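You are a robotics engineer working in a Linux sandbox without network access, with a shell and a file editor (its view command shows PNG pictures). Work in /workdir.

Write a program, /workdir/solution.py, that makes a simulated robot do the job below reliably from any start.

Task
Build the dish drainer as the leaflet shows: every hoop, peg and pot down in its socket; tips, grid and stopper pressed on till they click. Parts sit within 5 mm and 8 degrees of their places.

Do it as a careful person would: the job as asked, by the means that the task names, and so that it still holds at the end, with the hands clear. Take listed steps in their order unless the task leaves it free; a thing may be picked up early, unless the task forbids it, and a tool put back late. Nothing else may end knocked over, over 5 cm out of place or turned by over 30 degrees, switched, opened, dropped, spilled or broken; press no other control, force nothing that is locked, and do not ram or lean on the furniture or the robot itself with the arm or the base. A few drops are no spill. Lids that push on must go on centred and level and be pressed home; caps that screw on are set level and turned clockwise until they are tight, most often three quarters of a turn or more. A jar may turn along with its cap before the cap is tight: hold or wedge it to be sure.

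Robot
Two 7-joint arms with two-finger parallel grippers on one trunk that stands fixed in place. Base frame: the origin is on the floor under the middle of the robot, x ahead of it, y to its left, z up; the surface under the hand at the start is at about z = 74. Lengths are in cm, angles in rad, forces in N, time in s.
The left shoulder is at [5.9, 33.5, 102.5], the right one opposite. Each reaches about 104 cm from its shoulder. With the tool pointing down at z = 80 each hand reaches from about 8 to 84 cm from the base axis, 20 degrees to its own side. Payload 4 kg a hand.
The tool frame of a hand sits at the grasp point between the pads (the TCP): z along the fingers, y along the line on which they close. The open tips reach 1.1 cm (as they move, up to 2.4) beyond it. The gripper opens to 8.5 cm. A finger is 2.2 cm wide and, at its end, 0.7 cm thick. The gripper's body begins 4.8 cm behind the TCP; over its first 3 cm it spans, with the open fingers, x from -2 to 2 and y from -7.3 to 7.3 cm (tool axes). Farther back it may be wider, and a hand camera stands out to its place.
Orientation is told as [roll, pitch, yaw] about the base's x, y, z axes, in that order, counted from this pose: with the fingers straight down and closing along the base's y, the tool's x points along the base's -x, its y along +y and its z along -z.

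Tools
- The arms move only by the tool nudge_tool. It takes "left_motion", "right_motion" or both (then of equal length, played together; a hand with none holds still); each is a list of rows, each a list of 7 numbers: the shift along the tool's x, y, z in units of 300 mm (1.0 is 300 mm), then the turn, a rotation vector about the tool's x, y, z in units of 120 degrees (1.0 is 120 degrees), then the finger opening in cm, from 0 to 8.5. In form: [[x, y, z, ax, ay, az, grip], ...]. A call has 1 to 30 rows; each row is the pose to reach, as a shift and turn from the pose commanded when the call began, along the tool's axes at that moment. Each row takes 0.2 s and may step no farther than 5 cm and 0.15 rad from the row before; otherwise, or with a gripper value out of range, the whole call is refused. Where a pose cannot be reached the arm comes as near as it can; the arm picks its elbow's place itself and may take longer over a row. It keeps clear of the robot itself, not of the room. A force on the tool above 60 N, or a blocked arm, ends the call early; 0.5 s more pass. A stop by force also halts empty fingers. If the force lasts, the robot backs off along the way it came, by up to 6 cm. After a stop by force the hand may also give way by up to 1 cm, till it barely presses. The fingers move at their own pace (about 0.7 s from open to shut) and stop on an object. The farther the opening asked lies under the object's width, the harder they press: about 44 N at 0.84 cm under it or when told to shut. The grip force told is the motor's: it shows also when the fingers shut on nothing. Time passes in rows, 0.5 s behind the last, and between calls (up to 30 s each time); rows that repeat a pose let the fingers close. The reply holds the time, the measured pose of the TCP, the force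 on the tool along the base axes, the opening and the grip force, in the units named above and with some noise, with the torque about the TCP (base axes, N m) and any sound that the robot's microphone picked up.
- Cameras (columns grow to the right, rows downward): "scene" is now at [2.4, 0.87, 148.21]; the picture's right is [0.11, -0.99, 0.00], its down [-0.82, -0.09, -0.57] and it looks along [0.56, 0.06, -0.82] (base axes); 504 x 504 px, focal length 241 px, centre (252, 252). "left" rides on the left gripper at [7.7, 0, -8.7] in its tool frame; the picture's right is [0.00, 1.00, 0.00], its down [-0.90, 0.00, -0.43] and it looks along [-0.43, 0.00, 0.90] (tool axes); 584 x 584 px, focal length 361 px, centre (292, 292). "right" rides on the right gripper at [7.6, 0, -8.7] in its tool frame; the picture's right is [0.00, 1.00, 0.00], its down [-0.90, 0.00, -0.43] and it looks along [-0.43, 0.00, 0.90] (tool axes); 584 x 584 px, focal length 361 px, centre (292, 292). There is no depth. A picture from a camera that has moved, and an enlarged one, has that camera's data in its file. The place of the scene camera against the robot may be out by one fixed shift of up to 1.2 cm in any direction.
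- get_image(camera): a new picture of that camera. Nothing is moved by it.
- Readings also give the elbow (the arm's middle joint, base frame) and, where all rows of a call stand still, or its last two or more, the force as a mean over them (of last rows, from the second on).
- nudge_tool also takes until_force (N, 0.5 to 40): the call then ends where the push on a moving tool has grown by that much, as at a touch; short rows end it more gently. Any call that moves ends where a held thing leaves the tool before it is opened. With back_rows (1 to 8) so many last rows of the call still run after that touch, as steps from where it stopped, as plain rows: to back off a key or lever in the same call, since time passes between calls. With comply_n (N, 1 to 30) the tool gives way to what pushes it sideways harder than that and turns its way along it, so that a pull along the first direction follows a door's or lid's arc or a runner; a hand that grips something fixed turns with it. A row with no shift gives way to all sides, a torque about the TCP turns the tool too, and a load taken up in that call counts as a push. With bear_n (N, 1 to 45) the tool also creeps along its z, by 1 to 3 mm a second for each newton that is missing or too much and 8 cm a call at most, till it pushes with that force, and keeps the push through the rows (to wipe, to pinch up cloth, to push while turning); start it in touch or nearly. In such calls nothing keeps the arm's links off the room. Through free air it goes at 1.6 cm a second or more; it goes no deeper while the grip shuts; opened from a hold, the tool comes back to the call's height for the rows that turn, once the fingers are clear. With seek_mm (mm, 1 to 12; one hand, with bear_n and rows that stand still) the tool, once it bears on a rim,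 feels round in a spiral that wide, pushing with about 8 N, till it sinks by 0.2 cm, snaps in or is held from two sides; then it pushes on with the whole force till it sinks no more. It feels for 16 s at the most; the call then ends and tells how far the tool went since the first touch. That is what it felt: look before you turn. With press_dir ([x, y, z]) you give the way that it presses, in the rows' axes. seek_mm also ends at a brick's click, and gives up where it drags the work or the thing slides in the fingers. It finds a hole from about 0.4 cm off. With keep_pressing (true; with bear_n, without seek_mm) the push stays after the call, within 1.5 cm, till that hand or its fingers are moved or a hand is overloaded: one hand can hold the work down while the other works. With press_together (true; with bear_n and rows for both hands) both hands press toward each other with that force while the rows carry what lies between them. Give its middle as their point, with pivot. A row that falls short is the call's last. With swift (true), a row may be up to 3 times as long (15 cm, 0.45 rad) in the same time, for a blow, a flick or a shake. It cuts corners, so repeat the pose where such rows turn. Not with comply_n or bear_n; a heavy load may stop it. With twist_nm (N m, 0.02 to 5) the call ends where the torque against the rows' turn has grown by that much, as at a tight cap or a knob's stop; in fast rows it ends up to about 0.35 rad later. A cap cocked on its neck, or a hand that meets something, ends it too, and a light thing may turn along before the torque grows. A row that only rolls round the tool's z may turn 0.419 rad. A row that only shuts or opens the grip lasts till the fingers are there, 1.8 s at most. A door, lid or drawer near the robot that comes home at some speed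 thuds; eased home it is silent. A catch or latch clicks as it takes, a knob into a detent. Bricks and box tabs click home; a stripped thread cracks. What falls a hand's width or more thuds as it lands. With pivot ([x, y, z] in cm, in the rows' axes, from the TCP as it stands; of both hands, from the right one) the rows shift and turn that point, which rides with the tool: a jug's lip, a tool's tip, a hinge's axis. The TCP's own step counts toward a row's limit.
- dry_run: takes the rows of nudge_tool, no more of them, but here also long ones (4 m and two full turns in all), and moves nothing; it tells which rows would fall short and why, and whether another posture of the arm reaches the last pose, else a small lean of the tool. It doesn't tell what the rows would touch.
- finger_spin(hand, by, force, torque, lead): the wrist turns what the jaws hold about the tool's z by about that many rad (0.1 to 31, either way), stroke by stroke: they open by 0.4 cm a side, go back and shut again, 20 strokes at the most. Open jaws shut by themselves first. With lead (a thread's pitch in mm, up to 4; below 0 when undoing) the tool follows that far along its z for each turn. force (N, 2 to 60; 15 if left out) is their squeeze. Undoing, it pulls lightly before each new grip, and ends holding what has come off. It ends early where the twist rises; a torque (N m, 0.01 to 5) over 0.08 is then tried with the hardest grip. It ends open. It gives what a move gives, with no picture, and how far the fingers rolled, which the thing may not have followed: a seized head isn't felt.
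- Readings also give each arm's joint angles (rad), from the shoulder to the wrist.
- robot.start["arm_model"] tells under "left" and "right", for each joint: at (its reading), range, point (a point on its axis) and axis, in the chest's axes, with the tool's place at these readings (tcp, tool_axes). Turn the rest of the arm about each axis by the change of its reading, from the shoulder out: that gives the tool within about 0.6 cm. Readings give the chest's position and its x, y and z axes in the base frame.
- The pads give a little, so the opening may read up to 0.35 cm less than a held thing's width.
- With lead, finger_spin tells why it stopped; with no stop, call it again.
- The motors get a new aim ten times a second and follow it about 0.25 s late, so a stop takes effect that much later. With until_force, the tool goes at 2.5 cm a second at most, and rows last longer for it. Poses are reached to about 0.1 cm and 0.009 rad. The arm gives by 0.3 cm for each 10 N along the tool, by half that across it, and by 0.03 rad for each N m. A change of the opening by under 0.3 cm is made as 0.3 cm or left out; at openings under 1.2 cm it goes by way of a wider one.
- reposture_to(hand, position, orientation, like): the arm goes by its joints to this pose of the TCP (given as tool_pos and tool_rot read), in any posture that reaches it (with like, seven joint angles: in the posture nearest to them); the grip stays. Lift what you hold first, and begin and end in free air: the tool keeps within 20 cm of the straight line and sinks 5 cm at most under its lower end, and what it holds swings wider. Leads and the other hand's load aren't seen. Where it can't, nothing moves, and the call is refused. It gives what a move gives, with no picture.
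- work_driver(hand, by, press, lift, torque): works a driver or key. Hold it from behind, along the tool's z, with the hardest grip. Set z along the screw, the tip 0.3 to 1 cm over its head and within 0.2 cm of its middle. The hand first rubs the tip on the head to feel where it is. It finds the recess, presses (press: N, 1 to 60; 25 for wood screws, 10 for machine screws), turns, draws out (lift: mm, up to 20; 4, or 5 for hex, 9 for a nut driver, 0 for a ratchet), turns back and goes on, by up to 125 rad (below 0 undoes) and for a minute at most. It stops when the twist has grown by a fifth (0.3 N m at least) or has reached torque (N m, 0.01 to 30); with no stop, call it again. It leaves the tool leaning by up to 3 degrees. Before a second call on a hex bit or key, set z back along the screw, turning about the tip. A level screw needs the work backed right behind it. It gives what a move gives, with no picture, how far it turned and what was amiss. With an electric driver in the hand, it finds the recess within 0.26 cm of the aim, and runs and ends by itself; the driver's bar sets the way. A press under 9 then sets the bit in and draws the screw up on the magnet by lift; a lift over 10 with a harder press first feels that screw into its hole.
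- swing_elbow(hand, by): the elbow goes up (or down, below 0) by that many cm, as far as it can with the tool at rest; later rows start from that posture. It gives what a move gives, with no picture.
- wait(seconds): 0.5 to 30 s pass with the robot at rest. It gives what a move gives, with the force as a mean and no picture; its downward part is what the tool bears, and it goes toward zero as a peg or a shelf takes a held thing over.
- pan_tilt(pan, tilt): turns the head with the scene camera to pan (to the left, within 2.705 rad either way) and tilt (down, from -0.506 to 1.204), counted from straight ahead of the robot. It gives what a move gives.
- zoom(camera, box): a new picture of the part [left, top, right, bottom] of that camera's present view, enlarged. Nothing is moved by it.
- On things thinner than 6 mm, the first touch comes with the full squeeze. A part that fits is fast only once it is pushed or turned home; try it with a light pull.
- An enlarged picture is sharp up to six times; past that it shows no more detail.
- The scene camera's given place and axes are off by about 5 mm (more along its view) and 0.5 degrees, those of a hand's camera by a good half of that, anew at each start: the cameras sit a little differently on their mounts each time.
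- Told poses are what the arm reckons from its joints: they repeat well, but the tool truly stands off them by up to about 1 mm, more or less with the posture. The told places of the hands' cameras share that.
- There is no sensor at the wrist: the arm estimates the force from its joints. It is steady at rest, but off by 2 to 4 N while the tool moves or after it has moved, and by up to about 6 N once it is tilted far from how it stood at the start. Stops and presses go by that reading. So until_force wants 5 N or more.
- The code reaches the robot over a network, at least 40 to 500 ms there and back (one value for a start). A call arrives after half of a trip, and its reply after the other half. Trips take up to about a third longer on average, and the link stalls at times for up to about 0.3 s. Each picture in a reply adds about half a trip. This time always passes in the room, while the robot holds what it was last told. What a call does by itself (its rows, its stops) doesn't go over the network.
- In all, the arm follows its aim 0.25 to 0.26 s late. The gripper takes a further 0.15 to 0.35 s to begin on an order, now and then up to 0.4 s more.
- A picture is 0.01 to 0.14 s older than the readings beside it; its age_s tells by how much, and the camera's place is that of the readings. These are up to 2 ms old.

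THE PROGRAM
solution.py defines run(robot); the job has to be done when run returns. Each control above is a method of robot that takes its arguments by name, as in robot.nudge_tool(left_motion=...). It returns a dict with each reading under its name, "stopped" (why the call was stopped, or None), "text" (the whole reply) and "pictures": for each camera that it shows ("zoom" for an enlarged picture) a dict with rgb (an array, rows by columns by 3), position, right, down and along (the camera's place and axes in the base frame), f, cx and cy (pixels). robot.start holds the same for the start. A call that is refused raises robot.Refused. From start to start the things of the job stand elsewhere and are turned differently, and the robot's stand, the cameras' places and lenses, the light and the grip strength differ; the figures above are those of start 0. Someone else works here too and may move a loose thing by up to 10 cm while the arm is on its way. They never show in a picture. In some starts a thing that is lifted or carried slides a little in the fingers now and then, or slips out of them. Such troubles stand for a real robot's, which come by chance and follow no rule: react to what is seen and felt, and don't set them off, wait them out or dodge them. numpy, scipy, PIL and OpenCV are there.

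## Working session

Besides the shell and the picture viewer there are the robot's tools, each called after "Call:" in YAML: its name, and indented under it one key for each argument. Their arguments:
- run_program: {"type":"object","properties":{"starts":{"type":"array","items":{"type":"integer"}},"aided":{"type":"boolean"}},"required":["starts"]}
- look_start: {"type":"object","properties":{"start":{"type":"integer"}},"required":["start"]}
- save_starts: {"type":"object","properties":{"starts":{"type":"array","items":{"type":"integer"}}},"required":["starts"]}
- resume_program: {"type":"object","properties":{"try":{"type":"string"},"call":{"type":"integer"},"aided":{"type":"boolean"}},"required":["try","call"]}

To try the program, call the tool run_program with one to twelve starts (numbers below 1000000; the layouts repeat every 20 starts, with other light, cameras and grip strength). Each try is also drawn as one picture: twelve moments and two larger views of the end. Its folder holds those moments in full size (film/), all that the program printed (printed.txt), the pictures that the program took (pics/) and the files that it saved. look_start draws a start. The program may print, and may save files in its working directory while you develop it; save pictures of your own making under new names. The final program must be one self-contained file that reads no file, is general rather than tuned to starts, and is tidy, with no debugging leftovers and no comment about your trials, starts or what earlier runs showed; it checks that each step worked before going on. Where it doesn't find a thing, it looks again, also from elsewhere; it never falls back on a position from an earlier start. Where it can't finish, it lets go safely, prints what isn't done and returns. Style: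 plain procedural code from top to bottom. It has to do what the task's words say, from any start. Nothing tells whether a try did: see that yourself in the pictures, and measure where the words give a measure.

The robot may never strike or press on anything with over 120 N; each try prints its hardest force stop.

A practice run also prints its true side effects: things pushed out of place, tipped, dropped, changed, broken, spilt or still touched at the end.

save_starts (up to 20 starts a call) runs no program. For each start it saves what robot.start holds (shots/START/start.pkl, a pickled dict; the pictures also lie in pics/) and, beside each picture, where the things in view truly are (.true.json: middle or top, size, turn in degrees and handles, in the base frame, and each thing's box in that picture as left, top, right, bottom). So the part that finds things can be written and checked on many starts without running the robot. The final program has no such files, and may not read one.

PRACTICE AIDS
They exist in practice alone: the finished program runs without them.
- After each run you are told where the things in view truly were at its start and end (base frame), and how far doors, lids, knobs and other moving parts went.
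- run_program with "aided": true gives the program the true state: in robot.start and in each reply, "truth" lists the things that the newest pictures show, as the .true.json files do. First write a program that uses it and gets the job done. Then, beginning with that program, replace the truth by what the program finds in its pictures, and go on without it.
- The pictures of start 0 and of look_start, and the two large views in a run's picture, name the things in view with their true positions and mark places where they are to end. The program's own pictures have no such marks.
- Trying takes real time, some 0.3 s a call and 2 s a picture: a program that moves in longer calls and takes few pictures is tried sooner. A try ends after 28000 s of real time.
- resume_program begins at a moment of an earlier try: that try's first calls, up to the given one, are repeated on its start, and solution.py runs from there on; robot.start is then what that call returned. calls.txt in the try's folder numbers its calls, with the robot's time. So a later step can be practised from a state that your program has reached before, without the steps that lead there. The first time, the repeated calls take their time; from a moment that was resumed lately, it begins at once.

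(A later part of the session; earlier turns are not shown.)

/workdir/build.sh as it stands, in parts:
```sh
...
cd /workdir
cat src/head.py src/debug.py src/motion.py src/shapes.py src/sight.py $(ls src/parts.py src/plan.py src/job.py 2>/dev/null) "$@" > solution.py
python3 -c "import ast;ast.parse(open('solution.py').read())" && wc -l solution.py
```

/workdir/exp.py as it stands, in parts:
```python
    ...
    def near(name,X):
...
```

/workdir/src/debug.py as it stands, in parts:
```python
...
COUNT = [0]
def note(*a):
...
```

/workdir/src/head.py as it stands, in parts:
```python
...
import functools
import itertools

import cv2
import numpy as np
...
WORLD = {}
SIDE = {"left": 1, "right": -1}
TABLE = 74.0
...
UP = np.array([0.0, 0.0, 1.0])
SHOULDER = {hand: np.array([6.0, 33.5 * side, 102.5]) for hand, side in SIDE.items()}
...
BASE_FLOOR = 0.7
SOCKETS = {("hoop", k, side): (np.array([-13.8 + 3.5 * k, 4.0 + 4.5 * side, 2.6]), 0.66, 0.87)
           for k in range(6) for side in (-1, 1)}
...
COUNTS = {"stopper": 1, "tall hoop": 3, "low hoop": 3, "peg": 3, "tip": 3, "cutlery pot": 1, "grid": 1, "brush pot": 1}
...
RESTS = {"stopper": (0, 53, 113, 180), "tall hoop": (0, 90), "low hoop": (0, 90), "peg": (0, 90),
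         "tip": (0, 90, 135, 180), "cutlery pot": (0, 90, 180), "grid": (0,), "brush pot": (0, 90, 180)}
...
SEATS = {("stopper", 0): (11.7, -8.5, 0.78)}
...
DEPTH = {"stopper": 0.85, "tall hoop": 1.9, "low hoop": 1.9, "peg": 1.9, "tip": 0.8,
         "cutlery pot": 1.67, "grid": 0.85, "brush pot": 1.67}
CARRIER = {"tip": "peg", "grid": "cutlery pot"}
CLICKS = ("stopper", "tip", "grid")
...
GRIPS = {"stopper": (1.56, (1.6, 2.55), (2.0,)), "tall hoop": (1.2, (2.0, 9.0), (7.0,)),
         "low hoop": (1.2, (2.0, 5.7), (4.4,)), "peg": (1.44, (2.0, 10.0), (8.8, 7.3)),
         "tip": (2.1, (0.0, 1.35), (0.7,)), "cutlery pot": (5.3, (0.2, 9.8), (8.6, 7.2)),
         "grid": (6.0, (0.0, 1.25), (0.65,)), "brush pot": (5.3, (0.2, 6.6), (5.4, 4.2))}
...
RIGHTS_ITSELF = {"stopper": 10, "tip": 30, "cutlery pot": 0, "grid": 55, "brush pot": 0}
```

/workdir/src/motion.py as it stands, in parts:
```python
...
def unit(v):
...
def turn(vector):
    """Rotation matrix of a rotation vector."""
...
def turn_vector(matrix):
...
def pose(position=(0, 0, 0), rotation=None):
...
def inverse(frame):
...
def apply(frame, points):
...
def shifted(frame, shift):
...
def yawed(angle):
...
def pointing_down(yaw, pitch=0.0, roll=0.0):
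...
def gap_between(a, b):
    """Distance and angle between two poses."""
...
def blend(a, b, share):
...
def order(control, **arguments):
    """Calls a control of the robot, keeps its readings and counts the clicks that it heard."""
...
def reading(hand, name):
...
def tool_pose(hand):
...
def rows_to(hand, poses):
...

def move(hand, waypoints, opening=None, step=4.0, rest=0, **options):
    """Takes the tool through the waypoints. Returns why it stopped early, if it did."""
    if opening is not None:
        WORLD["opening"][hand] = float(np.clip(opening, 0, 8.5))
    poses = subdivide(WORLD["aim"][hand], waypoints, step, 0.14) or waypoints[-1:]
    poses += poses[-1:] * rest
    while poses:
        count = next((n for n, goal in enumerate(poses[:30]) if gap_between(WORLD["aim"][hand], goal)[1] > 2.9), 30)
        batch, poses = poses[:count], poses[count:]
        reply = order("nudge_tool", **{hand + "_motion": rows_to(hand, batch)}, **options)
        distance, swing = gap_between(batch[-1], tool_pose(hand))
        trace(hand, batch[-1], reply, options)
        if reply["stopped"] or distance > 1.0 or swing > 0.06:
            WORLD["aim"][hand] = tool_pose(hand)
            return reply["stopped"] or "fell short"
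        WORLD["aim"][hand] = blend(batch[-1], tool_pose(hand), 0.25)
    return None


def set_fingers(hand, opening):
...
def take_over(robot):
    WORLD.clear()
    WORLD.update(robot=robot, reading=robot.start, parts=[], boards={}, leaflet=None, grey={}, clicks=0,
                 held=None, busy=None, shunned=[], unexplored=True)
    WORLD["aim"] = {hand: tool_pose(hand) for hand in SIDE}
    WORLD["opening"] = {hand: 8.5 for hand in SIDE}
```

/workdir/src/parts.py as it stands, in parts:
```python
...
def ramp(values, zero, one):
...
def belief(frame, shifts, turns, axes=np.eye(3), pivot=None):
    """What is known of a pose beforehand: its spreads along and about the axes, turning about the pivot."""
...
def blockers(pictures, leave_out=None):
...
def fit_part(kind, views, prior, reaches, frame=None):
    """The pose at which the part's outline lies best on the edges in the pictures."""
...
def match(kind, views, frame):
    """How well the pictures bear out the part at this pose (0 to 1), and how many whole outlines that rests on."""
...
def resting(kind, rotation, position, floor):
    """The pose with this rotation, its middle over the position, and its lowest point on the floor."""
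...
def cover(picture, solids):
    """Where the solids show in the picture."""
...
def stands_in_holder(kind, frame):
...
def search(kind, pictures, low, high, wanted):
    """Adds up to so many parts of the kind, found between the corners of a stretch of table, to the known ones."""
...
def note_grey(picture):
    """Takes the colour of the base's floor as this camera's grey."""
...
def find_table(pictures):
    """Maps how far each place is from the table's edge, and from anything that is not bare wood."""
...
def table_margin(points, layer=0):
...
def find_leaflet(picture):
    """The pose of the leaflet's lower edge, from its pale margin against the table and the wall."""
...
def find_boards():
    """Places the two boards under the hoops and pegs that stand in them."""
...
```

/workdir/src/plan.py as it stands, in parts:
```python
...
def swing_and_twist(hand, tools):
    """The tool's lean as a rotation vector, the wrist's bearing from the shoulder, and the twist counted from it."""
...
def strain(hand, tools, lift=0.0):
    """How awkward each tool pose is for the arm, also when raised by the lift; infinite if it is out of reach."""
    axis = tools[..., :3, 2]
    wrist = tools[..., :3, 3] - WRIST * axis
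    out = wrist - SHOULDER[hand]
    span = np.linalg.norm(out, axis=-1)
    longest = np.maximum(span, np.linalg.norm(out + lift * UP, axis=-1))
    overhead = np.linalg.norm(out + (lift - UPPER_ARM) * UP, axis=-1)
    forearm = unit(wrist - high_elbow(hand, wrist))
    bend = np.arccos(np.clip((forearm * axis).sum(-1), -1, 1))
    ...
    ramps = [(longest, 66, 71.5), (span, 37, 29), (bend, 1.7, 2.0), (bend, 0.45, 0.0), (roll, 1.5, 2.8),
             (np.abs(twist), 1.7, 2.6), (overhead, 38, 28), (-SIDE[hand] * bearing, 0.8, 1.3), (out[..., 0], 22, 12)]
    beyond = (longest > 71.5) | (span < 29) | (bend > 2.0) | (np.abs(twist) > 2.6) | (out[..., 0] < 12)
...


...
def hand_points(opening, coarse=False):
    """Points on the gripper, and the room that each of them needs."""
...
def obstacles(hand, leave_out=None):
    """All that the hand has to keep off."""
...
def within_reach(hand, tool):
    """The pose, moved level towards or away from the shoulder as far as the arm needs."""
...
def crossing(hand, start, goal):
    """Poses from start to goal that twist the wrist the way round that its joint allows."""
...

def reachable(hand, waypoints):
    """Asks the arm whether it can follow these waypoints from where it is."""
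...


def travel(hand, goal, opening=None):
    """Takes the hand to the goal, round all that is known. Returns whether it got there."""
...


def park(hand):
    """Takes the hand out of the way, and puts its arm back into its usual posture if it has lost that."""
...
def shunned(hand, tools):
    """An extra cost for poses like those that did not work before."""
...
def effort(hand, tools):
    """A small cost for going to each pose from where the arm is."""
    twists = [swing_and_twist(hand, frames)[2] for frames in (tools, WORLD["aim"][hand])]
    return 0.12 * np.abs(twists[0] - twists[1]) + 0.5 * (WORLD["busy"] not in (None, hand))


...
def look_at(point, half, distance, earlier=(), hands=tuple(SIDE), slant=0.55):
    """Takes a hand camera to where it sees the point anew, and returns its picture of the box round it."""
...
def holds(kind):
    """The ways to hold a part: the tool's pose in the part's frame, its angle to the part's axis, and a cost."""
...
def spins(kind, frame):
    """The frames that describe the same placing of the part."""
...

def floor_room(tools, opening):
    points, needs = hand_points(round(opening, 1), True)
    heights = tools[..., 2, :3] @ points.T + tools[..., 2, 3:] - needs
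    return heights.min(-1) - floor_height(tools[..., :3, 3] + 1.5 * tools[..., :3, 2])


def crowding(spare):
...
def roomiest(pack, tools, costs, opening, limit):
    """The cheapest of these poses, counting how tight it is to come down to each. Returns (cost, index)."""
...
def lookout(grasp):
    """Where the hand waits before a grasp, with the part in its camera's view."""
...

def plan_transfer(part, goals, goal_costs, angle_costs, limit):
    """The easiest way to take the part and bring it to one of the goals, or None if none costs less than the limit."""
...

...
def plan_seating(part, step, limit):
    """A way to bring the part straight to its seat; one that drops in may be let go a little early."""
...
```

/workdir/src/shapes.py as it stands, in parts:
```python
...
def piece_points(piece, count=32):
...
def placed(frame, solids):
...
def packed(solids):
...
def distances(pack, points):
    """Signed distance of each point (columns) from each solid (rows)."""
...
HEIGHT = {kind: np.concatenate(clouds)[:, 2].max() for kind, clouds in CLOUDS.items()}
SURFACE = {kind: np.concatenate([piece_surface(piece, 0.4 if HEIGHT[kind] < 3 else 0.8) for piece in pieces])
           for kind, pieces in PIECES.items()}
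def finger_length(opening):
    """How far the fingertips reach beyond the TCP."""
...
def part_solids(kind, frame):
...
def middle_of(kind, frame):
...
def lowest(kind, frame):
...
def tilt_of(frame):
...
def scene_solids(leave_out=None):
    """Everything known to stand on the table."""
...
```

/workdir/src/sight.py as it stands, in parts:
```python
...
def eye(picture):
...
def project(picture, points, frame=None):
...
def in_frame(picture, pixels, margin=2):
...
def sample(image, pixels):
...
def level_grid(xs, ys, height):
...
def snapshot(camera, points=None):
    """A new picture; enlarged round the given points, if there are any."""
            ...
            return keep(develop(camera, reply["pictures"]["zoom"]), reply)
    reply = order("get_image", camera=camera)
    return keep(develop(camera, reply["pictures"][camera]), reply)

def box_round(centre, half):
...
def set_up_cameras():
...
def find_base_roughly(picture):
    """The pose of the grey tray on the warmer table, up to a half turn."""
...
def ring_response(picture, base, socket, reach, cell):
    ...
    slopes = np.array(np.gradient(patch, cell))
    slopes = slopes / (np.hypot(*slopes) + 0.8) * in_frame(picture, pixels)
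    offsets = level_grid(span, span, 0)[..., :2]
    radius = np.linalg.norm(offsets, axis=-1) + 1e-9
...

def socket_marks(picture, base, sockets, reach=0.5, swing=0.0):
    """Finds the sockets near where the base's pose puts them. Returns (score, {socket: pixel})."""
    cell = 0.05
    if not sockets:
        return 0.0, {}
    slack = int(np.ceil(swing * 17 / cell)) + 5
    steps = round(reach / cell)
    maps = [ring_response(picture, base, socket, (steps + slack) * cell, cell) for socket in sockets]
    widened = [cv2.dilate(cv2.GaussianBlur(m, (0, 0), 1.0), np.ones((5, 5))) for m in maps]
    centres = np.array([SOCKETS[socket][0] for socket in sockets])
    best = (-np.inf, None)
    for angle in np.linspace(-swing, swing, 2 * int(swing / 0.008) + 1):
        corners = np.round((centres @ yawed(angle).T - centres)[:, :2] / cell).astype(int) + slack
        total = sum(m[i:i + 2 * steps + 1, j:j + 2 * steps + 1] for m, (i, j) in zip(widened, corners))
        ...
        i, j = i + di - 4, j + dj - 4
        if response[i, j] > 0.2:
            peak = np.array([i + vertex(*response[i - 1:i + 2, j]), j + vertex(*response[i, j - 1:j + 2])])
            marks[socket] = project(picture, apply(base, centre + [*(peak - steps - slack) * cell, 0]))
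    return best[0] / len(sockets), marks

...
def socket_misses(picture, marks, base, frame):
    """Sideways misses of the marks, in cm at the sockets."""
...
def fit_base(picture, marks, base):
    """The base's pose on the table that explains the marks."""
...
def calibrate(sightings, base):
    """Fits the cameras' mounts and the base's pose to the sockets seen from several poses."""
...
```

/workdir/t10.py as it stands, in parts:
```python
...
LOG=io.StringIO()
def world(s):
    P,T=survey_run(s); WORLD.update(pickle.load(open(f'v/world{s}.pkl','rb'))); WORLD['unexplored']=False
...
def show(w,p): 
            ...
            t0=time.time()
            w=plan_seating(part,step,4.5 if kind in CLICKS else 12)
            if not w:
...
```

```bash
cd /workdir; python3 - <<'EOF'
p=open('src/plan.py').read()
a=p.index("def reachable("); b=p.index("def travel(")
p=p[:a]+'''def reachable(hand, way):
    """Asks the arm whether it can go from where it is to the grasp and on to where the part is let go."""
    here, grasp, end = WORLD["aim"][hand], way["grasp"], way["end"]
    stops = [here, lookout(grasp), grasp, shifted(grasp, 10 * UP), shifted(end, 10 * UP), end]
    keys = [key for a, b in zip(stops, stops[1:]) for key in crossing(hand, a, b)[::-6][::-1]]
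    try:
        text = order("dry_run", **{hand + "_motion": rows_to(hand, keys[:30])})["text"]
    except WORLD["robot"].Refused:
        return True
    short = re.search(r"fall short: rows? (\\d+)", text)
    if short:
        note("  dry run:", text[:170], len(keys))
        early = int(short.group(1)) <= next(n for n, key in enumerate(keys) if key is stops[3]) + 1
        WORLD["shunned"].append((hand, grasp if early else end))
    return not short


'''+p[b:]
p=p.replace('''def floor_room(tools, opening):
    points, needs = hand_points(round(opening, 1), True)''','''def floor_room(tools, opening):
    """The room between the floor and the gripper, once its fingers have closed a little from this opening."""
    points, needs = hand_points(round(max(opening - 1, 0), 1), True)''')
a=p.index("def plan_transfer(")
p=p[:a]+'''def open_for(kind):
    """The opening at which the fingers pass by the part on both sides."""
    return 1.0 + (2.8 if kind == "stopper" else GRIPS[kind][0])


def plan_transfer(part, goals, goal_costs, angle_costs, limit):
    """The easiest way to take the part and bring it to one of the goals, or None if none costs less than the limit."""
    kind = part["kind"]
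    grips, _, hold_costs = holds(kind)
    release = GRIPS[kind][0] + 0.6
    grasps = spins(kind, part["pose"])[None] @ grips[:, None]
    floor = crowding(floor_room(grasps, open_for(kind)))
    options, best = [], None
    for hand in SIDE:
        costs = strain(hand, grasps, 11) + effort(hand, grasps) + shunned(hand, grasps) + 6 * grasps[..., 2, 1] ** 2
        costs += (hold_costs + angle_costs)[:, None]
        pack = obstacles(hand, part)
        options += [(bound, hand, n, costs[n], pack) for n, bound in enumerate((costs + floor).min(1)) if bound < limit]
    WORLD["patience"] = 6000
    for bound, hand, n, costs, pack in sorted(options, key=lambda option: option[0]):
        if bound + goal_costs.min() >= limit - 0.05:
            break
        ends = goals @ grips[n]
        end_costs = strain(hand, ends, 11) + shunned(hand, ends) + goal_costs
        least = (end_costs + crowding(floor_room(ends, release))).min()
        taking, i = roomiest(pack, grasps[n], costs, open_for(kind), limit - least) if bound + least < limit else (0, None)
        if i is not None:
            end_costs += 0.1 * np.abs(swing_and_twist(hand, ends)[2] - swing_and_twist(hand, grasps[n, i])[2])
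            giving, j = roomiest(pack, ends, end_costs, release, limit - taking)
            if j is not None:
                limit = taking + giving
                best = dict(hand=hand, hold=grips[n], grasp=grasps[n, i], goal=goals[j], end=ends[j], cost=limit)
    return best


def plan_release(goals, goal_costs):
    """The best of the goals for the part as it now sits in the hand, or None."""
    hand, part, in_hand = (WORLD["held"][key] for key in ("hand", "part", "in_hand"))
    ends = goals @ inverse(in_hand)
    WORLD["patience"] = 2000
    costs = strain(hand, ends, 6) + effort(hand, ends) + shunned(hand, ends) + goal_costs
    n = roomiest(obstacles(hand, part), ends, costs, GRIPS[part["kind"]][0] + 0.6, 30)[1]
    return None if n is None else goals[n]


def part_at(step):
    return next((part for part in WORLD["parts"] if part["place"] == step), None)


def seat_pose(step):
    """Where the part of this step has to end: on the base, or on the part that carries it."""
    kind, k = step
    carrier = part_at((CARRIER.get(kind), k))
    if carrier is None:
        return WORLD["base"] @ pose(SEATS[step])
    return carrier["pose"] @ pose([0, 0, SEATS[step][2] - BASE_FLOOR])


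def seat_goals(step):
    """The poses at which a part may be let go in its seat, and their costs. Some drop the last bit by themselves."""
    seats = spins(step[0], seat_pose(step))
    early = (0.0,) if step[0] in CLICKS else (0.0, 0.4, 0.8, 1.1)
    return np.array([shifted(seat, rise * UP) for rise in early for seat in seats]), 1.2 * np.repeat(early, len(seats))


def free_spots(part):
    """A few clear places on the table, easy to reach and not far from the part."""
    grid = level_grid(np.arange(24.0, 75, 2), np.arange(-70.0, 70, 2), TABLE).reshape(-1, 3)
    solids = [solid for solid in scene_solids(part) if solid[1][0] < 100]
    space = np.minimum.reduce([distances(packed(solids), grid + 0.5 * UP).min(0),
                               table_margin(grid, 1) + 2, table_margin(grid) - 1])
    radius = np.min([np.linalg.norm((grid - shoulder)[:, :2], axis=1) for shoulder in SHOULDER.values()], 0)
    costs = 4 * ramp(space, 12, 4) ** 2 + np.abs(radius - 48) / 10 + np.linalg.norm(grid - part["pose"][:3, 3], axis=1) / 30
    costs[space < 4] = np.inf
    spots = []
    while len(spots) < 2 and costs.min() < np.inf:
        spots.append(grid[costs.argmin()])
        costs[np.linalg.norm(grid - spots[-1], axis=1) < 10] = np.inf
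    return spots


def table_goals(part):
    """The poses at which the part may be let go on clear table, the cheaper the nearer to upright it will rest."""
    kind, tilt = part["kind"], np.degrees(tilt_of(part["pose"]))
    leans = [(lean, lean / 20) for lean in range(0, RIGHTS_ITSELF.get(kind, -1) + 1, 5 if kind == "grid" else 10)]
    leans += [(rest + off, 3 + rest / 45 + abs(off) / 20 + 3 * (rest > tilt - 20))
              for rest in RESTS[kind] if rest > 0 for off in (0, -15, 15) if rest + off <= 180]
    goals, costs = [pose()], [np.inf]
    for spot, (lean, cost), heading in itertools.product(free_spots(part), leans, np.arange(12) * np.pi / 6):
        frame = resting(kind, yawed(heading) @ turn([0, np.radians(lean), 0]), spot, TABLE + 0.15)
        outwards = unit((spot - SHOULDER["left" if spot[1] > 0 else "right"]) * [1, 1, 0])
        for spin in (0, np.pi):
            goals.append(frame @ pose(rotation=yawed(spin)))
            costs.append(cost + 2 * abs(frame[:3, 2] @ outwards) * (lean > 60))
    return np.array(goals), np.array(costs)


def choose_way(part, step, detours):
    """A way straight to the seat if there is an easy one, or else by way of the table. Returns it, or None."""
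    kind = part["kind"]
    angles = np.abs(holds(kind)[1])
    steepest, weight = (0.9, 5.0) if kind in CLICKS else (1.6, 1.3)
    slants = np.where(angles > steepest, np.inf, 0.4 * (angles > 0) + weight * angles ** 2)
    upright = tilt_of(part["pose"]) < 0.75
    easy = 20 if stands_in_holder(kind, part["pose"]) or detours > 3 or upright and detours else 4.5
    for _ in range(8):
        way = None
        if upright or kind not in CLICKS:
            way = plan_transfer(part, *seat_goals(step), slants, easy)
        detour = None if way else plan_transfer(part, *table_goals(part), 0 * angles, 25)
        way = way or detour or plan_transfer(part, *seat_goals(step), slants, 20)
        if way is None or reachable(way["hand"], way):
            return way and dict(way, detour=detour is not None)
    return None
'''
p=p.replace("(-SIDE[hand] * bearing, 0.8, 1.3)","(-SIDE[hand] * bearing, 0.6, 1.2)")
p=p.replace('''    return 0.12 * np.abs(twists[0] - twists[1]) + 0.5 * (WORLD["busy"] not in (None, hand))''','''    across = ramp(-SIDE[hand] * tools[..., 1, 3], 0, 25)
    return 0.12 * np.abs(twists[0] - twists[1]) + 0.4 * (WORLD["busy"] not in (None, hand)) + across''')
open('src/plan.py','w').write(p)

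h=open('src/head.py').read()
h=h.replace("import itertools\n","import itertools\nimport re\n")
open('src/head.py','w').write(h)

m=open('src/motion.py').read()
m=m.replace("def move(hand, waypoints, opening=None, step=4.0, rest=0, **options):","def move(hand, waypoints, opening=None, step=4.0, rest=0, pressing=False, **options):")
m=m.replace('''        if reply["stopped"] or distance > 1.0 or swing > 0.06:''','''        if reply["stopped"] or not pressing and (distance > 0.6 or swing > 0.04):''')
m=m.replace("blend(batch[-1], tool_pose(hand), 0.25)","blend(batch[-1], tool_pose(hand), 0.0 if pressing else 0.25)")
m=m.replace("held=None, busy=None, shunned=[], unexplored=True)","held=None, busy=None, shunned=[], posture={}, unexplored=True)")
open('src/motion.py','w').write(m)

s=open('src/sight.py').read()
s=s.replace('''    slopes = slopes / (np.hypot(*slopes) + 0.8) * in_frame(picture, pixels)
''','''    slopes = slopes / (np.hypot(*slopes) + 0.8) * in_frame(picture, pixels) * sample(picture["clear"], pixels)
''')
s=s.replace('''    cell = 0.05
    if not sockets:
        return 0.0, {}
''','''    cell = 0.05
    parts = [solid for part in WORLD["parts"] for solid in part_solids(part["kind"], part["pose"])]
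    picture["clear"] = 1 - cover(picture, picture["arms"] + parts)
    shown = {}
    for socket, (centre, _, outer) in SOCKETS.items():
        pixels = project(picture, apply(base, piece_points((pose(centre), [(0, outer)]), 16)))
        shown[socket] = np.mean(in_frame(picture, pixels) * sample(picture["clear"], pixels))
    sockets = [socket for socket in SOCKETS if shown[socket] > 0.45]
    if not sockets:
        return 0.0, {}
''')
s=s.replace("def socket_marks(picture, base, sockets, reach=0.5, swing=0.0):","def socket_marks(picture, base, reach=0.5, swing=0.0):")
s=s.replace("        if response[i, j] > 0.2:","        if response[i, j] > 0.1 + 0.1 * shown[socket]:")
s=s.replace("    return best[0] / len(sockets), marks","    return best[0] / sum(shown[socket] for socket in sockets), marks")
s=s.replace('''    reply = order("get_image", camera=camera)
''','''    reply = order("get_image", camera=camera)
''')
open('src/sight.py','w').write(s)
EOF
cat > src/job.py <<'EOF'


# ---------------------------------------------------------------- getting to know the table

def set_base(base):
    """Takes a new pose of the base, with all that is already built on it."""
    change = base @ inverse(WORLD.get("base", base))
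    WORLD["base"] = base
    for part in WORLD["parts"]:
        if part["place"] is not None:
            part["pose"] = change @ part["pose"]


def find_base():
    """Finds the base with the head camera, turning the head if need be. Returns the sighting, or None."""
    for hand in SIDE:
        park(hand)
    for pan in (None, 0.0, 0.45, -0.45):
        if pan is not None:
            order("pan_tilt", pan=pan, tilt=0.9)
        picture = snapshot("scene")
        WORLD["scene_pose"] = picture["told"]
        base = find_base_roughly(picture)
        if base is None:
            continue
        picture = snapshot("scene", apply(base, box_round([0, 0, 1], [19, 14, 1])))
        tries = []
        for guess in (base, base @ pose(rotation=yawed(np.pi))):
            set_base(guess)
            tries.append((*socket_marks(picture, guess, 1.5, 0.06), guess))
        score, marks, base = max(tries, key=lambda attempt: attempt[0])
        note("base", [round(float(t[0]), 2) for t in tries], len(marks))
        if len(marks) >= 6:
            set_base(fit_base(picture, marks, base))
            note_grey(picture)
            return picture, marks
    return None


def explore():
    """Calibrates the cameras on the base and finds the leaflet, the boards and the parts. Returns whether it could."""
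    sighting = find_base()
    if sighting is None:
        return False
    WORLD["posture"] = {hand: reading(hand, "joint angles").tolist() for hand in SIDE}
    middle = WORLD["base"][:3, 3]
    scene = snapshot("scene")
    find_table([scene])
    WORLD["leaflet"] = find_leaflet(scene)
    sides = {hand: middle + [0, 33 * side, 2] for hand, side in SIDE.items()}
    pictures = {hand: [snapshot("scene", box_round(sides[hand] + [x, 0, 0], [17, 22, 3])) for x in (-12, 14)]
                for hand in SIDE}
    sightings = [sighting]
    for hand in SIDE:
        views = []
        for distance in (40, 34, 40):
            views.append(look_at(middle + 2 * UP, 30, distance, views, [hand], 0.4))
            marks = socket_marks(views[-1], WORLD["base"], 3, 0.04)[1]
            sightings += [(views[-1], marks)] * (len(marks) >= 6)
        note_grey(views[0])
        views = []
        for _ in range(3):
            views.append(look_at(sides[hand], 40, 46, views, [hand], 0.35))
        pictures[hand] += views
    set_base(calibrate(sightings, WORLD["base"]))
    for kind in ("low hoop", "tall hoop", "peg", "brush pot", "cutlery pot", "grid", "tip", "stopper"):
        hand = "left" if "hoop" in kind else "right"
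        search(kind, pictures[hand], sides[hand] - [29, 23, 0], sides[hand] + [31, 23, 0], COUNTS[kind])
        if "hoop" in kind or kind == "peg":
            while sum(part["kind"] == kind for part in WORLD["parts"]) < COUNTS[kind] and hunt(kind, sides[hand]):
                pass
            find_boards()
    WORLD["unexplored"] = False
    return True


def forget(part):
    WORLD["parts"] = [other for other in WORLD["parts"] if other is not part]


def surroundings(kind, frame, margin):
    """The middle of the part at this pose, and the half sizes of a box round it."""
    points = apply(frame, SURFACE[kind])
    return (points.min(0) + points.max(0)) / 2, np.ptp(points, axis=0) / 2 + [margin, margin, 0]


def examine(part):
    """Looks at a loose part closely from two sides. Returns it as it lies now, or None if it is not there."""
    kind = part["kind"]
    for _ in range(3):
        middle, half = surroundings(kind, part["pose"], 3)
        pictures = []
        for _ in range(2):
            pictures.append(look_at(middle, half, 22 + 1.3 * half.max(), pictures))
        forget(part)
        found = search(kind, pictures, middle - 3.5, middle + 3.5, 1)
        if not found:
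            return None
        part = found[0]
        note("examined", kind, middle_of(kind, part["pose"]), round(np.degrees(tilt_of(part["pose"]))), round(part["score"], 2), truth_gap(kind, part["pose"]))
        if np.linalg.norm(surroundings(kind, part["pose"], 0)[0] - middle) < 2:
            break
    if part["score"] < 0.45:
        return forget(part)
    part["pictures"] = pictures
    return part


def hunt(kind, near):
    """Looks for a missing part, first round where it was last and then all over the table. Returns it, or None."""
    places = level_grid(np.arange(10.0, 80, 22) + WORLD["base"][0, 3] % 22, np.arange(-66.0, 70, 22), TABLE + 2)
    places = sorted((place for place in places.reshape(-1, 3) if table_margin(place) > 0 and place[0] < 85),
                    key=lambda place: np.linalg.norm(place - near))
    unexplored, WORLD["unexplored"] = WORLD["unexplored"], True
    part = None
    for place in [np.array([near[0], near[1], TABLE + 2])] + places:
        note("hunt", kind, place)
        pictures = []
        for _ in range(2):
            pictures.append(look_at(place, [17, 17, 2], 42, pictures, slant=0.4))
        pictures.append(snapshot("scene", box_round(place, [16, 16, 3])))
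        found = search(kind, pictures, place - 16, place + 16, 1)
        part = examine(found[0]) if found else None
        if part is not None:
            break
    WORLD["unexplored"] = unexplored
    return part


# ---------------------------------------------------------------- taking and letting go

def holding():
    """Whether the part is still between the fingers."""
    hand, part, in_hand = (WORLD["held"][key] for key in ("hand", "part", "in_hand"))
    part["pose"] = tool_pose(hand) @ in_hand
    return abs(reading(hand, "opening") - GRIPS[part["kind"]][0] + 0.1) < 0.45


def let_go(opening):
    """Opens the fingers and rises straight up, clear of the part."""
    hand = WORLD["held"]["hand"]
    WORLD["held"] = None
    set_fingers(hand, opening)
    move(hand, [shifted(WORLD["aim"][hand], 1.0 * UP), within_reach(hand, shifted(WORLD["aim"][hand], 5 * UP))], step=1.5)


def pick(part, way):
    """Checks once more where the part is, takes it and lifts it. Returns whether it is in the hand."""
    kind, hand = part["kind"], way["hand"]
    if not travel(hand, lookout(way["grasp"]), open_for(kind)):
        WORLD["shunned"].append((hand, way["grasp"]))
        return False
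    views = blockers([snapshot(hand, box_round(*surroundings(kind, part["pose"], 2)))], part)
    prior = belief(part["pose"], [0.5, 0.5, 0.02], [0.01, 0.01, 0.04], pivot=middle_of(kind, part["pose"]))
    frame = fit_part(kind, views, prior, (0.8, 0.5, 0.3, 0.2))
    score, weight = match(kind, views, frame)
    note("before grasp", kind, (frame - part["pose"])[:3, 3], round(score, 2), round(weight, 2), truth_gap(kind, frame))
    if weight > 0.2 and score < 0.4 or gap_between(frame, part["pose"])[0] > 0.8:
        WORLD["shunned"] += [(hand, way["grasp"])] * ("pictures" in part)
        return False
    grasp = frame @ inverse(part["pose"]) @ way["grasp"]
    part["pose"] = frame
    top = apply(frame, SURFACE[kind])[:, 2].max()
    tips = apply(grasp, [0, 0, finger_length(GRIPS[kind][0])])[2] - 1.1 * abs(grasp[2, 0])
    travel(hand, shifted(grasp, np.clip(top - tips + 0.8, 1.5, 6) * UP))
    move(hand, [grasp], step=0.5, rest=1, until_force=9)
    short = tool_pose(hand)[2, 3] - grasp[2, 3]
    if short < 0.4:
        WORLD["held"] = dict(hand=hand, part=part, in_hand=inverse(shifted(grasp, short * UP)) @ frame)
        set_fingers(hand, 0)
        if holding():
            move(hand, [shifted(WORLD["aim"][hand], 3 * UP)], step=0.8)
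            return True
        let_go(open_for(kind))
    else:
        move(hand, [shifted(WORLD["aim"][hand], 4 * UP)], step=1.5)
    note("missed", kind, short, reading(hand, "opening"))
    WORLD["shunned"].append((hand, grasp))
    return False


def set_down(goal):
    """Lays the held part on the table at the goal."""
    hand, part, in_hand = (WORLD["held"][key] for key in ("hand", "part", "in_hand"))
    if goal is not None and travel(hand, shifted(goal, 2.5 * UP) @ inverse(in_hand)):
        goal = goal @ inverse(in_hand)
    else:
        goal = shifted(WORLD["aim"][hand], (TABLE - lowest(part["kind"], tool_pose(hand) @ in_hand)) * UP)
    if holding():
        move(hand, [goal], step=0.4, until_force=9)
        holding()
    let_go(open_for(part["kind"]) + 0.6)


# ---------------------------------------------------------------- seating a part

def anchored_views(hand, middle, half):
    """A hand and a head picture of a place on the base, both tied to the sockets that they show.

    Returns them with the hand's true offset from its told place, or None if the base is not where it was."""
    scene = snapshot("scene", box_round(middle, half))
    score, marks = socket_marks(scene, WORLD["base"], 0.8, 0.016)
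    seen = score > 0.2 and len(marks) >= 4
    if seen:
        set_base(fit_base(scene, marks, WORLD["base"]))
    close = snapshot(hand, box_round(middle, half))
    close_score, close_marks = socket_marks(close, WORLD["base"], 0.6)
    offset = np.zeros(3)
    if close_score > 0.2 and close_marks:
        offset[:2] = least_squares(lambda xy: np.r_[xy / 0.2, socket_misses(
            close, close_marks, WORLD["base"], shifted(eye(close), [*xy, 0])) / 0.04], offset[:2], loss="soft_l1").x
        close["told"], close["arms"] = shifted(close["told"], offset), placed(pose(offset), close["arms"])
    note("  anchor", round(float(score), 2), len(marks), round(float(close_score), 2), len(close_marks), offset[:2], WORLD["base"][:2, 3])
    if score < 0.2 and close_score < 0.2:
        return None
    return [close, scene], offset


def refit_seated(part, pictures, rise):
    """Fits a part that should be in its seat, free to lean a little and to rise so far. Returns (score, weight)."""
    kind, seat = part["kind"], seat_pose(part["place"])
    views = blockers(pictures, part)
    prior = belief(seat, [0.04, 0.04, rise], [0.025, 0.025, 0.005])
    fits = [fit_part(kind, views, prior, (0.6, 0.4, 0.25, 0.2), shifted(seat, lift * UP))
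            for lift in ([0, 0.7, 1.4] if rise > 0.3 else [0])]
    part["pose"] = max(fits, key=lambda frame: match(kind, views, frame)[0])
    return match(kind, views, part["pose"])


def sight_held_part(step):
    """Measures the held part against its seat. Returns the tool pose that would seat it, or None."""
    hand, part, in_hand = (WORLD["held"][key] for key in ("hand", "part", "in_hand"))
    kind = part["kind"]
    middle, half = surroundings(kind, part["pose"], 2)
    seen = anchored_views(hand, middle - UP, np.maximum(half + UP, [4, 4, 2]))
    if seen is None:
        return None
    pictures, offset = seen
    tool = shifted(tool_pose(hand), offset)
    expected = part["pose"] = tool @ in_hand
    carrier = part_at((CARRIER.get(kind), step[1]))
    if carrier is not None:
        score = refit_seated(carrier, pictures, 0.03)
        note("  carrier", score, truth_gap(carrier["kind"], carrier["pose"]))
    views = blockers(pictures, part)
    pads = apply(tool, [0, 0, finger_length(GRIPS[kind][0]) - 0.6])
    tight = belief(expected, [0.12, 0.04, 0.08], [0.008, 0.015, 0.008], tool[:3, :3], pads)
    loose = belief(expected, [0.5, 0.04, 0.5], [0.012, 0.15, 0.012], tool[:3, :3], pads)
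    fits = [(0.04, fit_part(kind, views, tight, (0.5, 0.3, 0.2, 0.15))),
            (0.0, fit_part(kind, views, loose, (1.0, 0.7, 0.5, 0.3, 0.2, 0.15)))]
    scores = [match(kind, views, frame)[0] + bonus for bonus, frame in fits]
    part["pose"] = fits[int(np.argmax(scores))][1]
    for (_, frame), score in zip(fits, scores): note("  held", kind, round(score, 2), (inverse(tool) @ frame - in_hand)[:3, 3], turn_vector(tool[:3, :3].T @ frame[:3, :3] @ expected[:3, :3].T @ tool[:3, :3]), truth_gap(kind, frame))
    WORLD["held"]["in_hand"] = inverse(tool) @ part["pose"]
    seat = seat_pose(step)
    if "hoop" in kind:
        seat = min(spins(kind, seat), key=lambda frame: gap_between(frame, part["pose"])[1])
    else:
        seat = pose(seat[:3, 3], turn(np.cross(part["pose"][:3, 2], seat[:3, 2])) @ part["pose"][:3, :3])
    return shifted(seat @ inverse(WORLD["held"]["in_hand"]), -offset)


def press(hand, force, lowest_height):
    """Pushes straight down from a touch, harder step by step, till it clicks. Returns whether it did."""
    start, clicks, push = tool_pose(hand), WORLD["clicks"], np.zeros(3)
    while WORLD["clicks"] == clicks and push[2] < force and tool_pose(hand)[2, 3] > lowest_height:
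        drift = (start - tool_pose(hand))[:2, 3] + push[:2] / 80
        if move(hand, [shifted(WORLD["aim"][hand], [*drift, -0.25])], step=0.13, pressing=True):
            break
        push = reading(hand, "ft_force") - WORLD["calm"]
    move(hand, [pose(tool_pose(hand)[:3, 3], start[:3, :3])], step=0.5, pressing=True)
    return WORLD["clicks"] > clicks


def touch_down(hand, goal):
    """Goes down gently towards the goal till something is felt. Returns how high above the goal that was."""
    WORLD["calm"] = reading(hand, "ft_force")
    move(hand, [goal], step=0.3, until_force=9)
    return tool_pose(hand)[2, 3] - goal[2, 3]


def insert(step, goal):
    """Brings the held part over its seat, lines it up and puts it in. Returns whether it was let go there."""
    hand, part = WORLD["held"]["hand"], WORLD["held"]["part"]
    kind, depth = part["kind"], DEPTH[part["kind"]]
    early = goal[2, 3] - seat_pose(step)[2, 3]
    end = shifted(goal, -early * UP) @ inverse(WORLD["held"]["in_hand"])
    misses = 0
    for _ in range(8):
        hover = shifted(end, (depth + 1.2) * UP)
        if not travel(hand, hover) or not holding():
            return False
        end = sight_held_part(step)
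        if end is None:
            return False
        distance, swing = gap_between(shifted(end, (depth + 1.2) * UP), hover)
        note("  correction", (shifted(end, (depth + 1.2) * UP) - hover)[:3, 3], round(swing, 3))
        if distance > 0.6 or swing > 0.06:
            continue
        nudge = 0.25 * (misses > 1) * np.array([np.cos(2.2 * misses), np.sin(2.2 * misses), 0])
        move(hand, [shifted(end, nudge + (depth + 0.45) * UP)], rest=1)
        clicks = WORLD["clicks"]
        overshoot = 0.4 * (early < 0.1)
        left = touch_down(hand, shifted(end, nudge + (early - overshoot) * UP)) + early - overshoot
        note("  inserted", kind, "left", round(left, 2))
        if not holding():
            return False
        if left < max(0.7 * depth, depth - 0.15 if kind in CLICKS else 0, early + 0.15):
            if kind in CLICKS and WORLD["clicks"] == clicks:
                press(hand, 48, end[2, 3] - (0.8 if kind == "stopper" else 0.35))
            part.update(place=step, clicked=WORLD["clicks"] > clicks)
            note("  clicked", part["clicked"], round(tool_pose(hand)[2, 3] - end[2, 3], 2))
            part["pose"] = seat_pose(step)
            let_go(GRIPS[kind][0] + 0.6)
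            return True
        misses += 1
        move(hand, [shifted(WORLD["aim"][hand], 0.8 * UP)], step=0.5)
    return False


def press_home(part, force):
    """Presses a part that sits in its seat with the fingertips."""
    kind = part["kind"]
    opening = 4.3 if GRIPS[kind][0] > 5 else 0.0
    top = apply(part["pose"], [0, 0, HEIGHT[kind]])
    leans = [np.zeros(3)] + [yawed(k * np.pi / 4) @ [lean, 0, 0] for k in range(8) for lean in (0.2, 0.4, 0.6)]
    rotations = [turn(lean) @ pointing_down(k * np.pi / 12) for lean in leans for k in range(24)]
    tools = np.array([pose(top - rotation @ [0, 0, finger_length(opening)], rotation) for rotation in rotations])
    choices = []
    for hand in SIDE:
        WORLD["patience"] = 2000
        costs = strain(hand, tools, 4) + effort(hand, tools) + 8 * (1 + tools[:, 2, 2]) + 20 * tools[:, 2, 1] ** 2
        choices.append((*roomiest(obstacles(hand, part), tools, costs + shunned(hand, tools), opening, 20), hand))
    _, n, hand = min(choices, key=lambda choice: choice[0])
    if n is None:
        return
    if not travel(hand, shifted(tools[n], 1.6 * UP), opening):
        WORLD["shunned"].append((hand, tools[n]))
        return
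    clicks = WORLD["clicks"]
    deepest = tools[n][2, 3] + seat_pose(part["place"])[2, 3] - part["pose"][2, 3] - 0.6
    touch_down(hand, shifted(tools[n], (deepest - tools[n][2, 3]) * UP))
    if WORLD["clicks"] == clicks:
        press(hand, force, deepest)
    part["clicked"] |= WORLD["clicks"] > clicks
    part["pressed"] = True
    note("  pressed", kind, part["clicked"], round(tool_pose(hand)[2, 3] - deepest - 0.6, 2))
    move(hand, [shifted(WORLD["aim"][hand], 2 * UP)], step=1.0)


def check_seated(part):
    """Looks at a part in its seat. Returns how high it stands above that, or None if it is not there."""
    kind, step = part["kind"], part["place"]
    middle, half = surroundings(kind, seat_pose(step), 2.5)
    half = np.maximum(half + UP, [5, 5, 2])
    for attempt in range(3):
        hand = WORLD["busy"]
        if attempt or hand is None:
            hand = look_at(middle, half, 28)["camera"]
        seen = anchored_views(hand, middle, half)
        if seen is None:
            find_base()
            continue
        score, weight = refit_seated(part, seen[0], 0.5)
        rise = part["pose"][2, 3] - seat_pose(step)[2, 3]
        note("checked", step, round(score, 2), round(weight, 2), "rise", round(rise, 2), truth_gap(kind, part["pose"]))
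        if score > 0.45 and weight > 0.3:
            return rise
    return None


def install(step):
    """Does one step of the leaflet. Returns whether its part is seen and felt to be home."""
    kind = step[0]
    if kind in CARRIER and part_at((CARRIER[kind], step[1])) is None:
        return False
    WORLD["shunned"] = []
    last_seen, detours, presses = WORLD["base"][:3, 3] + [0, 33 if "hoop" in kind else -33, 0], 0, 0
    for attempt in range(12):
        note("==", step, attempt, WORLD["reading"]["time_s"])
        part = part_at(step)
        if part is not None:
            rise = check_seated(part)
            if rise is None:
                last_seen = part["pose"][:3, 3]
                forget(part)
            elif rise < 0.3 and (kind not in CLICKS or part["clicked"] or presses > 1):
                return True
            elif presses > 2:
                return False
            else:
                presses += 1
                press_home(part, 50 if kind in CLICKS else 12 * presses)
            continue
        loose = [part for part in WORLD["parts"] if part["kind"] == kind and part["place"] is None]
        part = min(loose, key=lambda part: np.linalg.norm(middle_of(kind, part["pose"]) - last_seen), default=None)
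        if sum(other["kind"] == kind for other in WORLD["parts"]) < COUNTS[kind]:
            part = hunt(kind, last_seen) or part
        elif attempt or not stands_in_holder(kind, part["pose"]):
            last_seen = middle_of(kind, part["pose"])
            part = examine(part) or hunt(kind, last_seen)
        if part is None:
            return False
        way = choose_way(part, step, detours)
        note("way", way and (way["hand"], way["detour"], round(float(way["cost"]), 1), "lean", np.degrees(np.arccos([-way["grasp"][2, 2], -way["end"][2, 2]])).round(), "to", round(np.degrees(tilt_of(way["goal"])))))
        if way is None:
            for hand in SIDE:
                park(hand)
            WORLD["shunned"] = []
        elif pick(part, way):
            if way["detour"]:
                set_down(way["goal"])
                detours += 1
            elif not insert(step, way["goal"]):
                set_down(plan_release(*table_goals(part)) if holding() else None)
        last_seen = middle_of(kind, part["pose"])
    return False


def run(robot):
    take_over(robot)
    set_up_cameras()
    undone = list(SEATS)
    if explore():
        undone = [step for step in SEATS if not install(step)]
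    for hand in SIDE:
        park(hand)
    for kind, k in undone:
        print("Not done:", kind, k + 1)
    summary()
EOF
cat >> src/debug.py <<'EOF'

NAMES={'drain stopper':'stopper','glass peg':'peg','peg tip':'tip','cutlery grid':'grid'}
TRUTH=[]
def truth_gap(kind, frame):
    m = middle_of(kind, frame)
    ts = [t for t in TRUTH if NAMES.get(t['name'], t['name']) == kind]
    if not ts: return ''
    t = min(ts, key=lambda t: np.linalg.norm(t['centre'] - m))
    return 'T %s tilt %.0f/%s' % (m - t['centre'], np.degrees(tilt_of(frame)), t['tilt'])
_keep = keep
def keep(picture, reply):
    if reply.get('truth'):
        new = reply['truth']
        if WORLD.get('truth_time', -9) > WORLD['reading']['time_s'] - 1.5:
            new = new + [o for o in TRUTH if not any(o['name'] == t['name'] and np.allclose(o['centre'], t['centre'], atol=0.4) for t in new)]
        TRUTH[:] = new
        WORLD['truth_time'] = WORLD['reading']['time_s']
    note('PIC', COUNT[0] + 1, picture['camera'])
    picture['world'] = {k: WORLD.get(k) for k in ('base', 'mount', 'grey', 'boards', 'leaflet')}
    picture['world']['parts'] = [{k: v for k, v in p.items() if k != 'pictures'} for p in WORLD['parts']]
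    picture['world']['held'] = WORLD['held'] and (WORLD['held']['hand'], WORLD['held']['part']['kind'], WORLD['held']['in_hand'])
    return _keep(picture, reply)
def summary():
    note('END', WORLD['reading']['time_s'], COUNT[0], 'pictures')
EOF
python3 - <<'EOF'
t=open('/workdir/t10.py').read()
a=t.index("            w=plan_seating("); b=t.index("                o+=f\" [")
t=t[:a]+'''            w=choose_way(part,step,k); tm=max(tm,time.time()-t0)
            if not w: o+=' NONE'; break
            if w['detour']:
'''+t[b:]
t=t.replace("def world(s):","reachable=lambda h,w:True\ndef world(s):")
open('/workdir/t10.py','w').write(t)
EOF
export OMP_NUM_THREADS=1; (python3 t10.py 'range(10)' > v/a.txt 2>&1 &  python3 t10.py 'range(10,20)' > v/b.txt 2>&1; wait); cat v/a.txt v/b.txt | sed 's/low0: l c1.[6-9] a0 l0.0 early0.8//'
```

```text
0 0.5s sto0: r c1.0 a10 l10/10 |  | peg0: r c1.0 a20 l20/20 | tip0: l c1.8 a0 l0/0 | tip1: r c2.2 a10 l10/10 | cut0: [90->0 r c1.5 a90 l15/90 @52,-50] r c0.0 a0 l0/0 | gri0: r c2.1 a20 l12/20
1 0.3s tal0: l c0.7 a20 l20/20 | tal2: l c0.7 a10 l10/10 |  | low1: l c0.7 a20 l20/20 | peg0: r c1.3 a30 l30/30 | peg1: r c1.1 a20 l20/20 | peg2: r c0.9 a30 l30/30 | tip0: [180->105 r c6.4 a140 l40/35 @48,-57] [90->20 r c1.5 a80 l10/60 @58,-52] r c1.9 a0 l0/0 | tip2: r c3.1 a30 l30/30 | cut0: r c3.3 a80 l10/80 | gri0: r c2.3 a20 l24/20
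2 1.2s sto0: [113->10 r c3.1 a80 l33/70 @48,-56] r c1.7 a20 l20/20 | tal0: l c1.1 a10 l10/10 | tal2: l c0.8 a10 l10/10 | low0: l c2.1 a0 l0/0 early0.8 | low1: l c1.5 a20 l20/20 | peg0: r c0.7 a10 l10/10 | peg2: r c1.0 a20 l20/20 | tip1: r c1.8 a10 l10/10 | tip2: r c2.6 a20 l36/20 | cut0: r c0.8 a20 l9/20 | gri0: r c4.2 a0 l0/0 | bru0: r c1.4 a10 l10/10
3 0.3s tal0: l c1.4 a30 l30/30 |  | peg0: r c1.0 a20 l20/20 | peg1: r c0.5 a10 l10/10 | tip0: r c2.0 a10 l10/10 | tip2: [135->90 r c5.4 a120 l15/30 @50,-55] [90->20 r c1.5 a80 l10/60 @50,-54] r c0.5 a0 l0/0
4 0.2s tal1: l c0.7 a20 l20/20 | tal2: l c0.5 a10 l10/10 | low0: l c3.2 a10 l10/10 early1.1 | peg0: r c1.3 a30 l30/30 | peg1: r c1.1 a20 l20/20 | peg2: r c0.9 a20 l20/20 | tip0: r c2.2 a0 l0/0 | tip2: r c1.7 a10 l10/10
5 0.3s low0: l c2.2 a0 l0/0 early0.8 | low1: l c0.5 a10 l10/10 | low2: l c0.5 a10 l10/10 | peg0: r c1.0 a30 l30/30 | peg1: r c0.6 a20 l20/20 | tip0: l c1.5 a0 l0/0 | tip1: l c1.1 a0 l0/0 | tip2: [180->135 r c6.2 a160 l20/25 @48,-61] [135->30 r c3.2 a70 l65/40 @48,-58] r c0.7 a0 l0/0 | cut0: r c0.5 a10 l10/10 | gri0: r c1.1 a10 l24/10
6 0.2s  | tip1: r c1.4 a10 l10/10 | cut0: r c0.6 a20 l20/20 | gri0: r c1.5 a20 l4/20 | bru0: r c0.4 a10 l10/10
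7 0.2s sto0: r c0.6 a10 l10/10 |  | low2: l c0.6 a10 l10/10 | peg0: r c0.7 a10 l10/10 | tip0: [180->90 r c5.9 a120 l60/30 @50,-55] [90->20 r c1.6 a80 l10/60 @50,-66] r c1.5 a10 l10/10 | tip2: r c1.2 a10 l10/10
8 0.2s 
9 0.6s sto0: r c2.0 a30 l30/30 | tal1: l c0.6 a10 l10/10 | low0: l c3.0 a10 l10/10 early1.1 | peg0: r c1.4 a30 l30/30 | peg1: r c1.2 a20 l20/20 | peg2: r c1.0 a20 l20/20 | tip0: l c2.4 a0 l0/0 | tip1: r c2.8 a20 l20/20 | tip2: [135->90 r c6.8 a120 l19/30 @50,-53] [90->20 r c1.7 a80 l10/60 @54,-42] r c1.2 a0 l0/0 | cut0: r c4.0 a80 l18/80 | bru0: r c0.7 a10 l10/10
10 0.7s  | tip2: [180->90 r c5.4 a120 l60/30 @46,-59] [90->20 r c1.6 a80 l10/60 @44,-70] r c0.2 a0 l0/0 | cut0: r c0.5 a10 l10/10
11 0.3s tal0: l c0.6 a20 l20/20 | tal2: l c0.7 a10 l10/10 |  | low2: l c0.7 a20 l20/20 | peg1: r c0.8 a20 l20/20 | peg2: r c0.9 a30 l30/30 | tip2: [90->30 r c3.3 a90 l15/60 @50,-54] r c0.6 a0 l0/0 | gri0: r c2.7 a20 l17/20
12 0.3s  | tip2: [135->30 r c4.0 a90 l45/60 @44,-66] r c0.3 a0 l0/0 | cut0: r c0.6 a20 l8/20 | bru0: r c1.4 a30 l16/30
13 0.2s  | peg0: r c1.1 a20 l20/20 | peg1: r c0.7 a10 l10/10 | tip0: l c1.2 a0 l0/0 | tip1: r c1.8 a10 l10/10 | cut0: r c0.5 a10 l10/10 | gri0: r c1.4 a10 l10/10 | bru0: r c0.6 a20 l10/20
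14 0.7s low0: l c2.3 a0 l0/0 early0.8 | peg0: r c1.5 a30 l30/30 | peg1: r c1.0 a20 l20/20 | tip0: l c2.1 a0 l0/0 | tip1: [135->105 r c6.8 a120 l19/15 @50,-55] [90->20 r c1.5 a80 l10/60 @52,-44] r c1.3 a0 l0/0 | tip2: r c4.4 a40 l20/40
15 0.2s sto0: r c0.6 a10 l10/10 | low0: l c2.4 a0 l0/0 early0.8 | peg1: r c0.6 a10 l10/10 | tip1: r c2.0 a20 l20/20 | cut0: r c0.5 a10 l10/10
16 0.2s tal0: l c0.5 a10 l10/10 | low0: l c2.6 a10 l10/10 early1.1 | low2: l c0.6 a10 l10/10 | peg0: r c0.8 a20 l20/20 | tip0: r c1.9 a10 l10/10 | tip2: [180->90 r c6.0 a120 l60/30 @50,-55] [90->20 r c1.6 a80 l10/60 @48,-66] r c0.3 a0 l0/0 | cut0: r c0.5 a10 l10/10
17 0.4s  | peg1: r c0.7 a10 l10/10 | tip0: [180->90 r c6.1 a150 l30/60 @56,-57] [90->20 r c1.5 a80 l10/60 @48,-58] r c0.8 a0 l0/0 | tip1: r c1.8 a10 l10/10
18 0.3s sto0: NONE | tal0: l c1.2 a20 l20/20 | tal1: l c0.7 a10 l10/10 |  | peg0: r c0.6 a10 l10/10 | peg1: r c0.6 a20 l20/20 | peg2: r c0.6 a20 l20/20 | tip0: r c1.7 a10 l10/10 | tip1: r c2.7 a20 l20/20 | tip2: [135->105 r c6.5 a140 l11/35 @48,-63] [90->20 r c1.6 a80 l10/60 @50,-68] r c2.2 a20 l20/20 | cut0: r c0.6 a10 l10/10 | gri0: r c1.5 a10 l6/10 | bru0: r c0.9 a20 l20/20
19 0.2s sto0: r c1.5 a20 l20/20 | tal0: l c1.0 a10 l10/10 |  | low2: l c0.6 a10 l10/10 | peg1: r c0.7 a20 l20/20 | tip0: r c1.8 a10 l10/10 | cut0: r c0.5 a10 l10/10 | gri0: r c2.1 a10 l10/10 | bru0: r c0.7 a10 l10/10
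```

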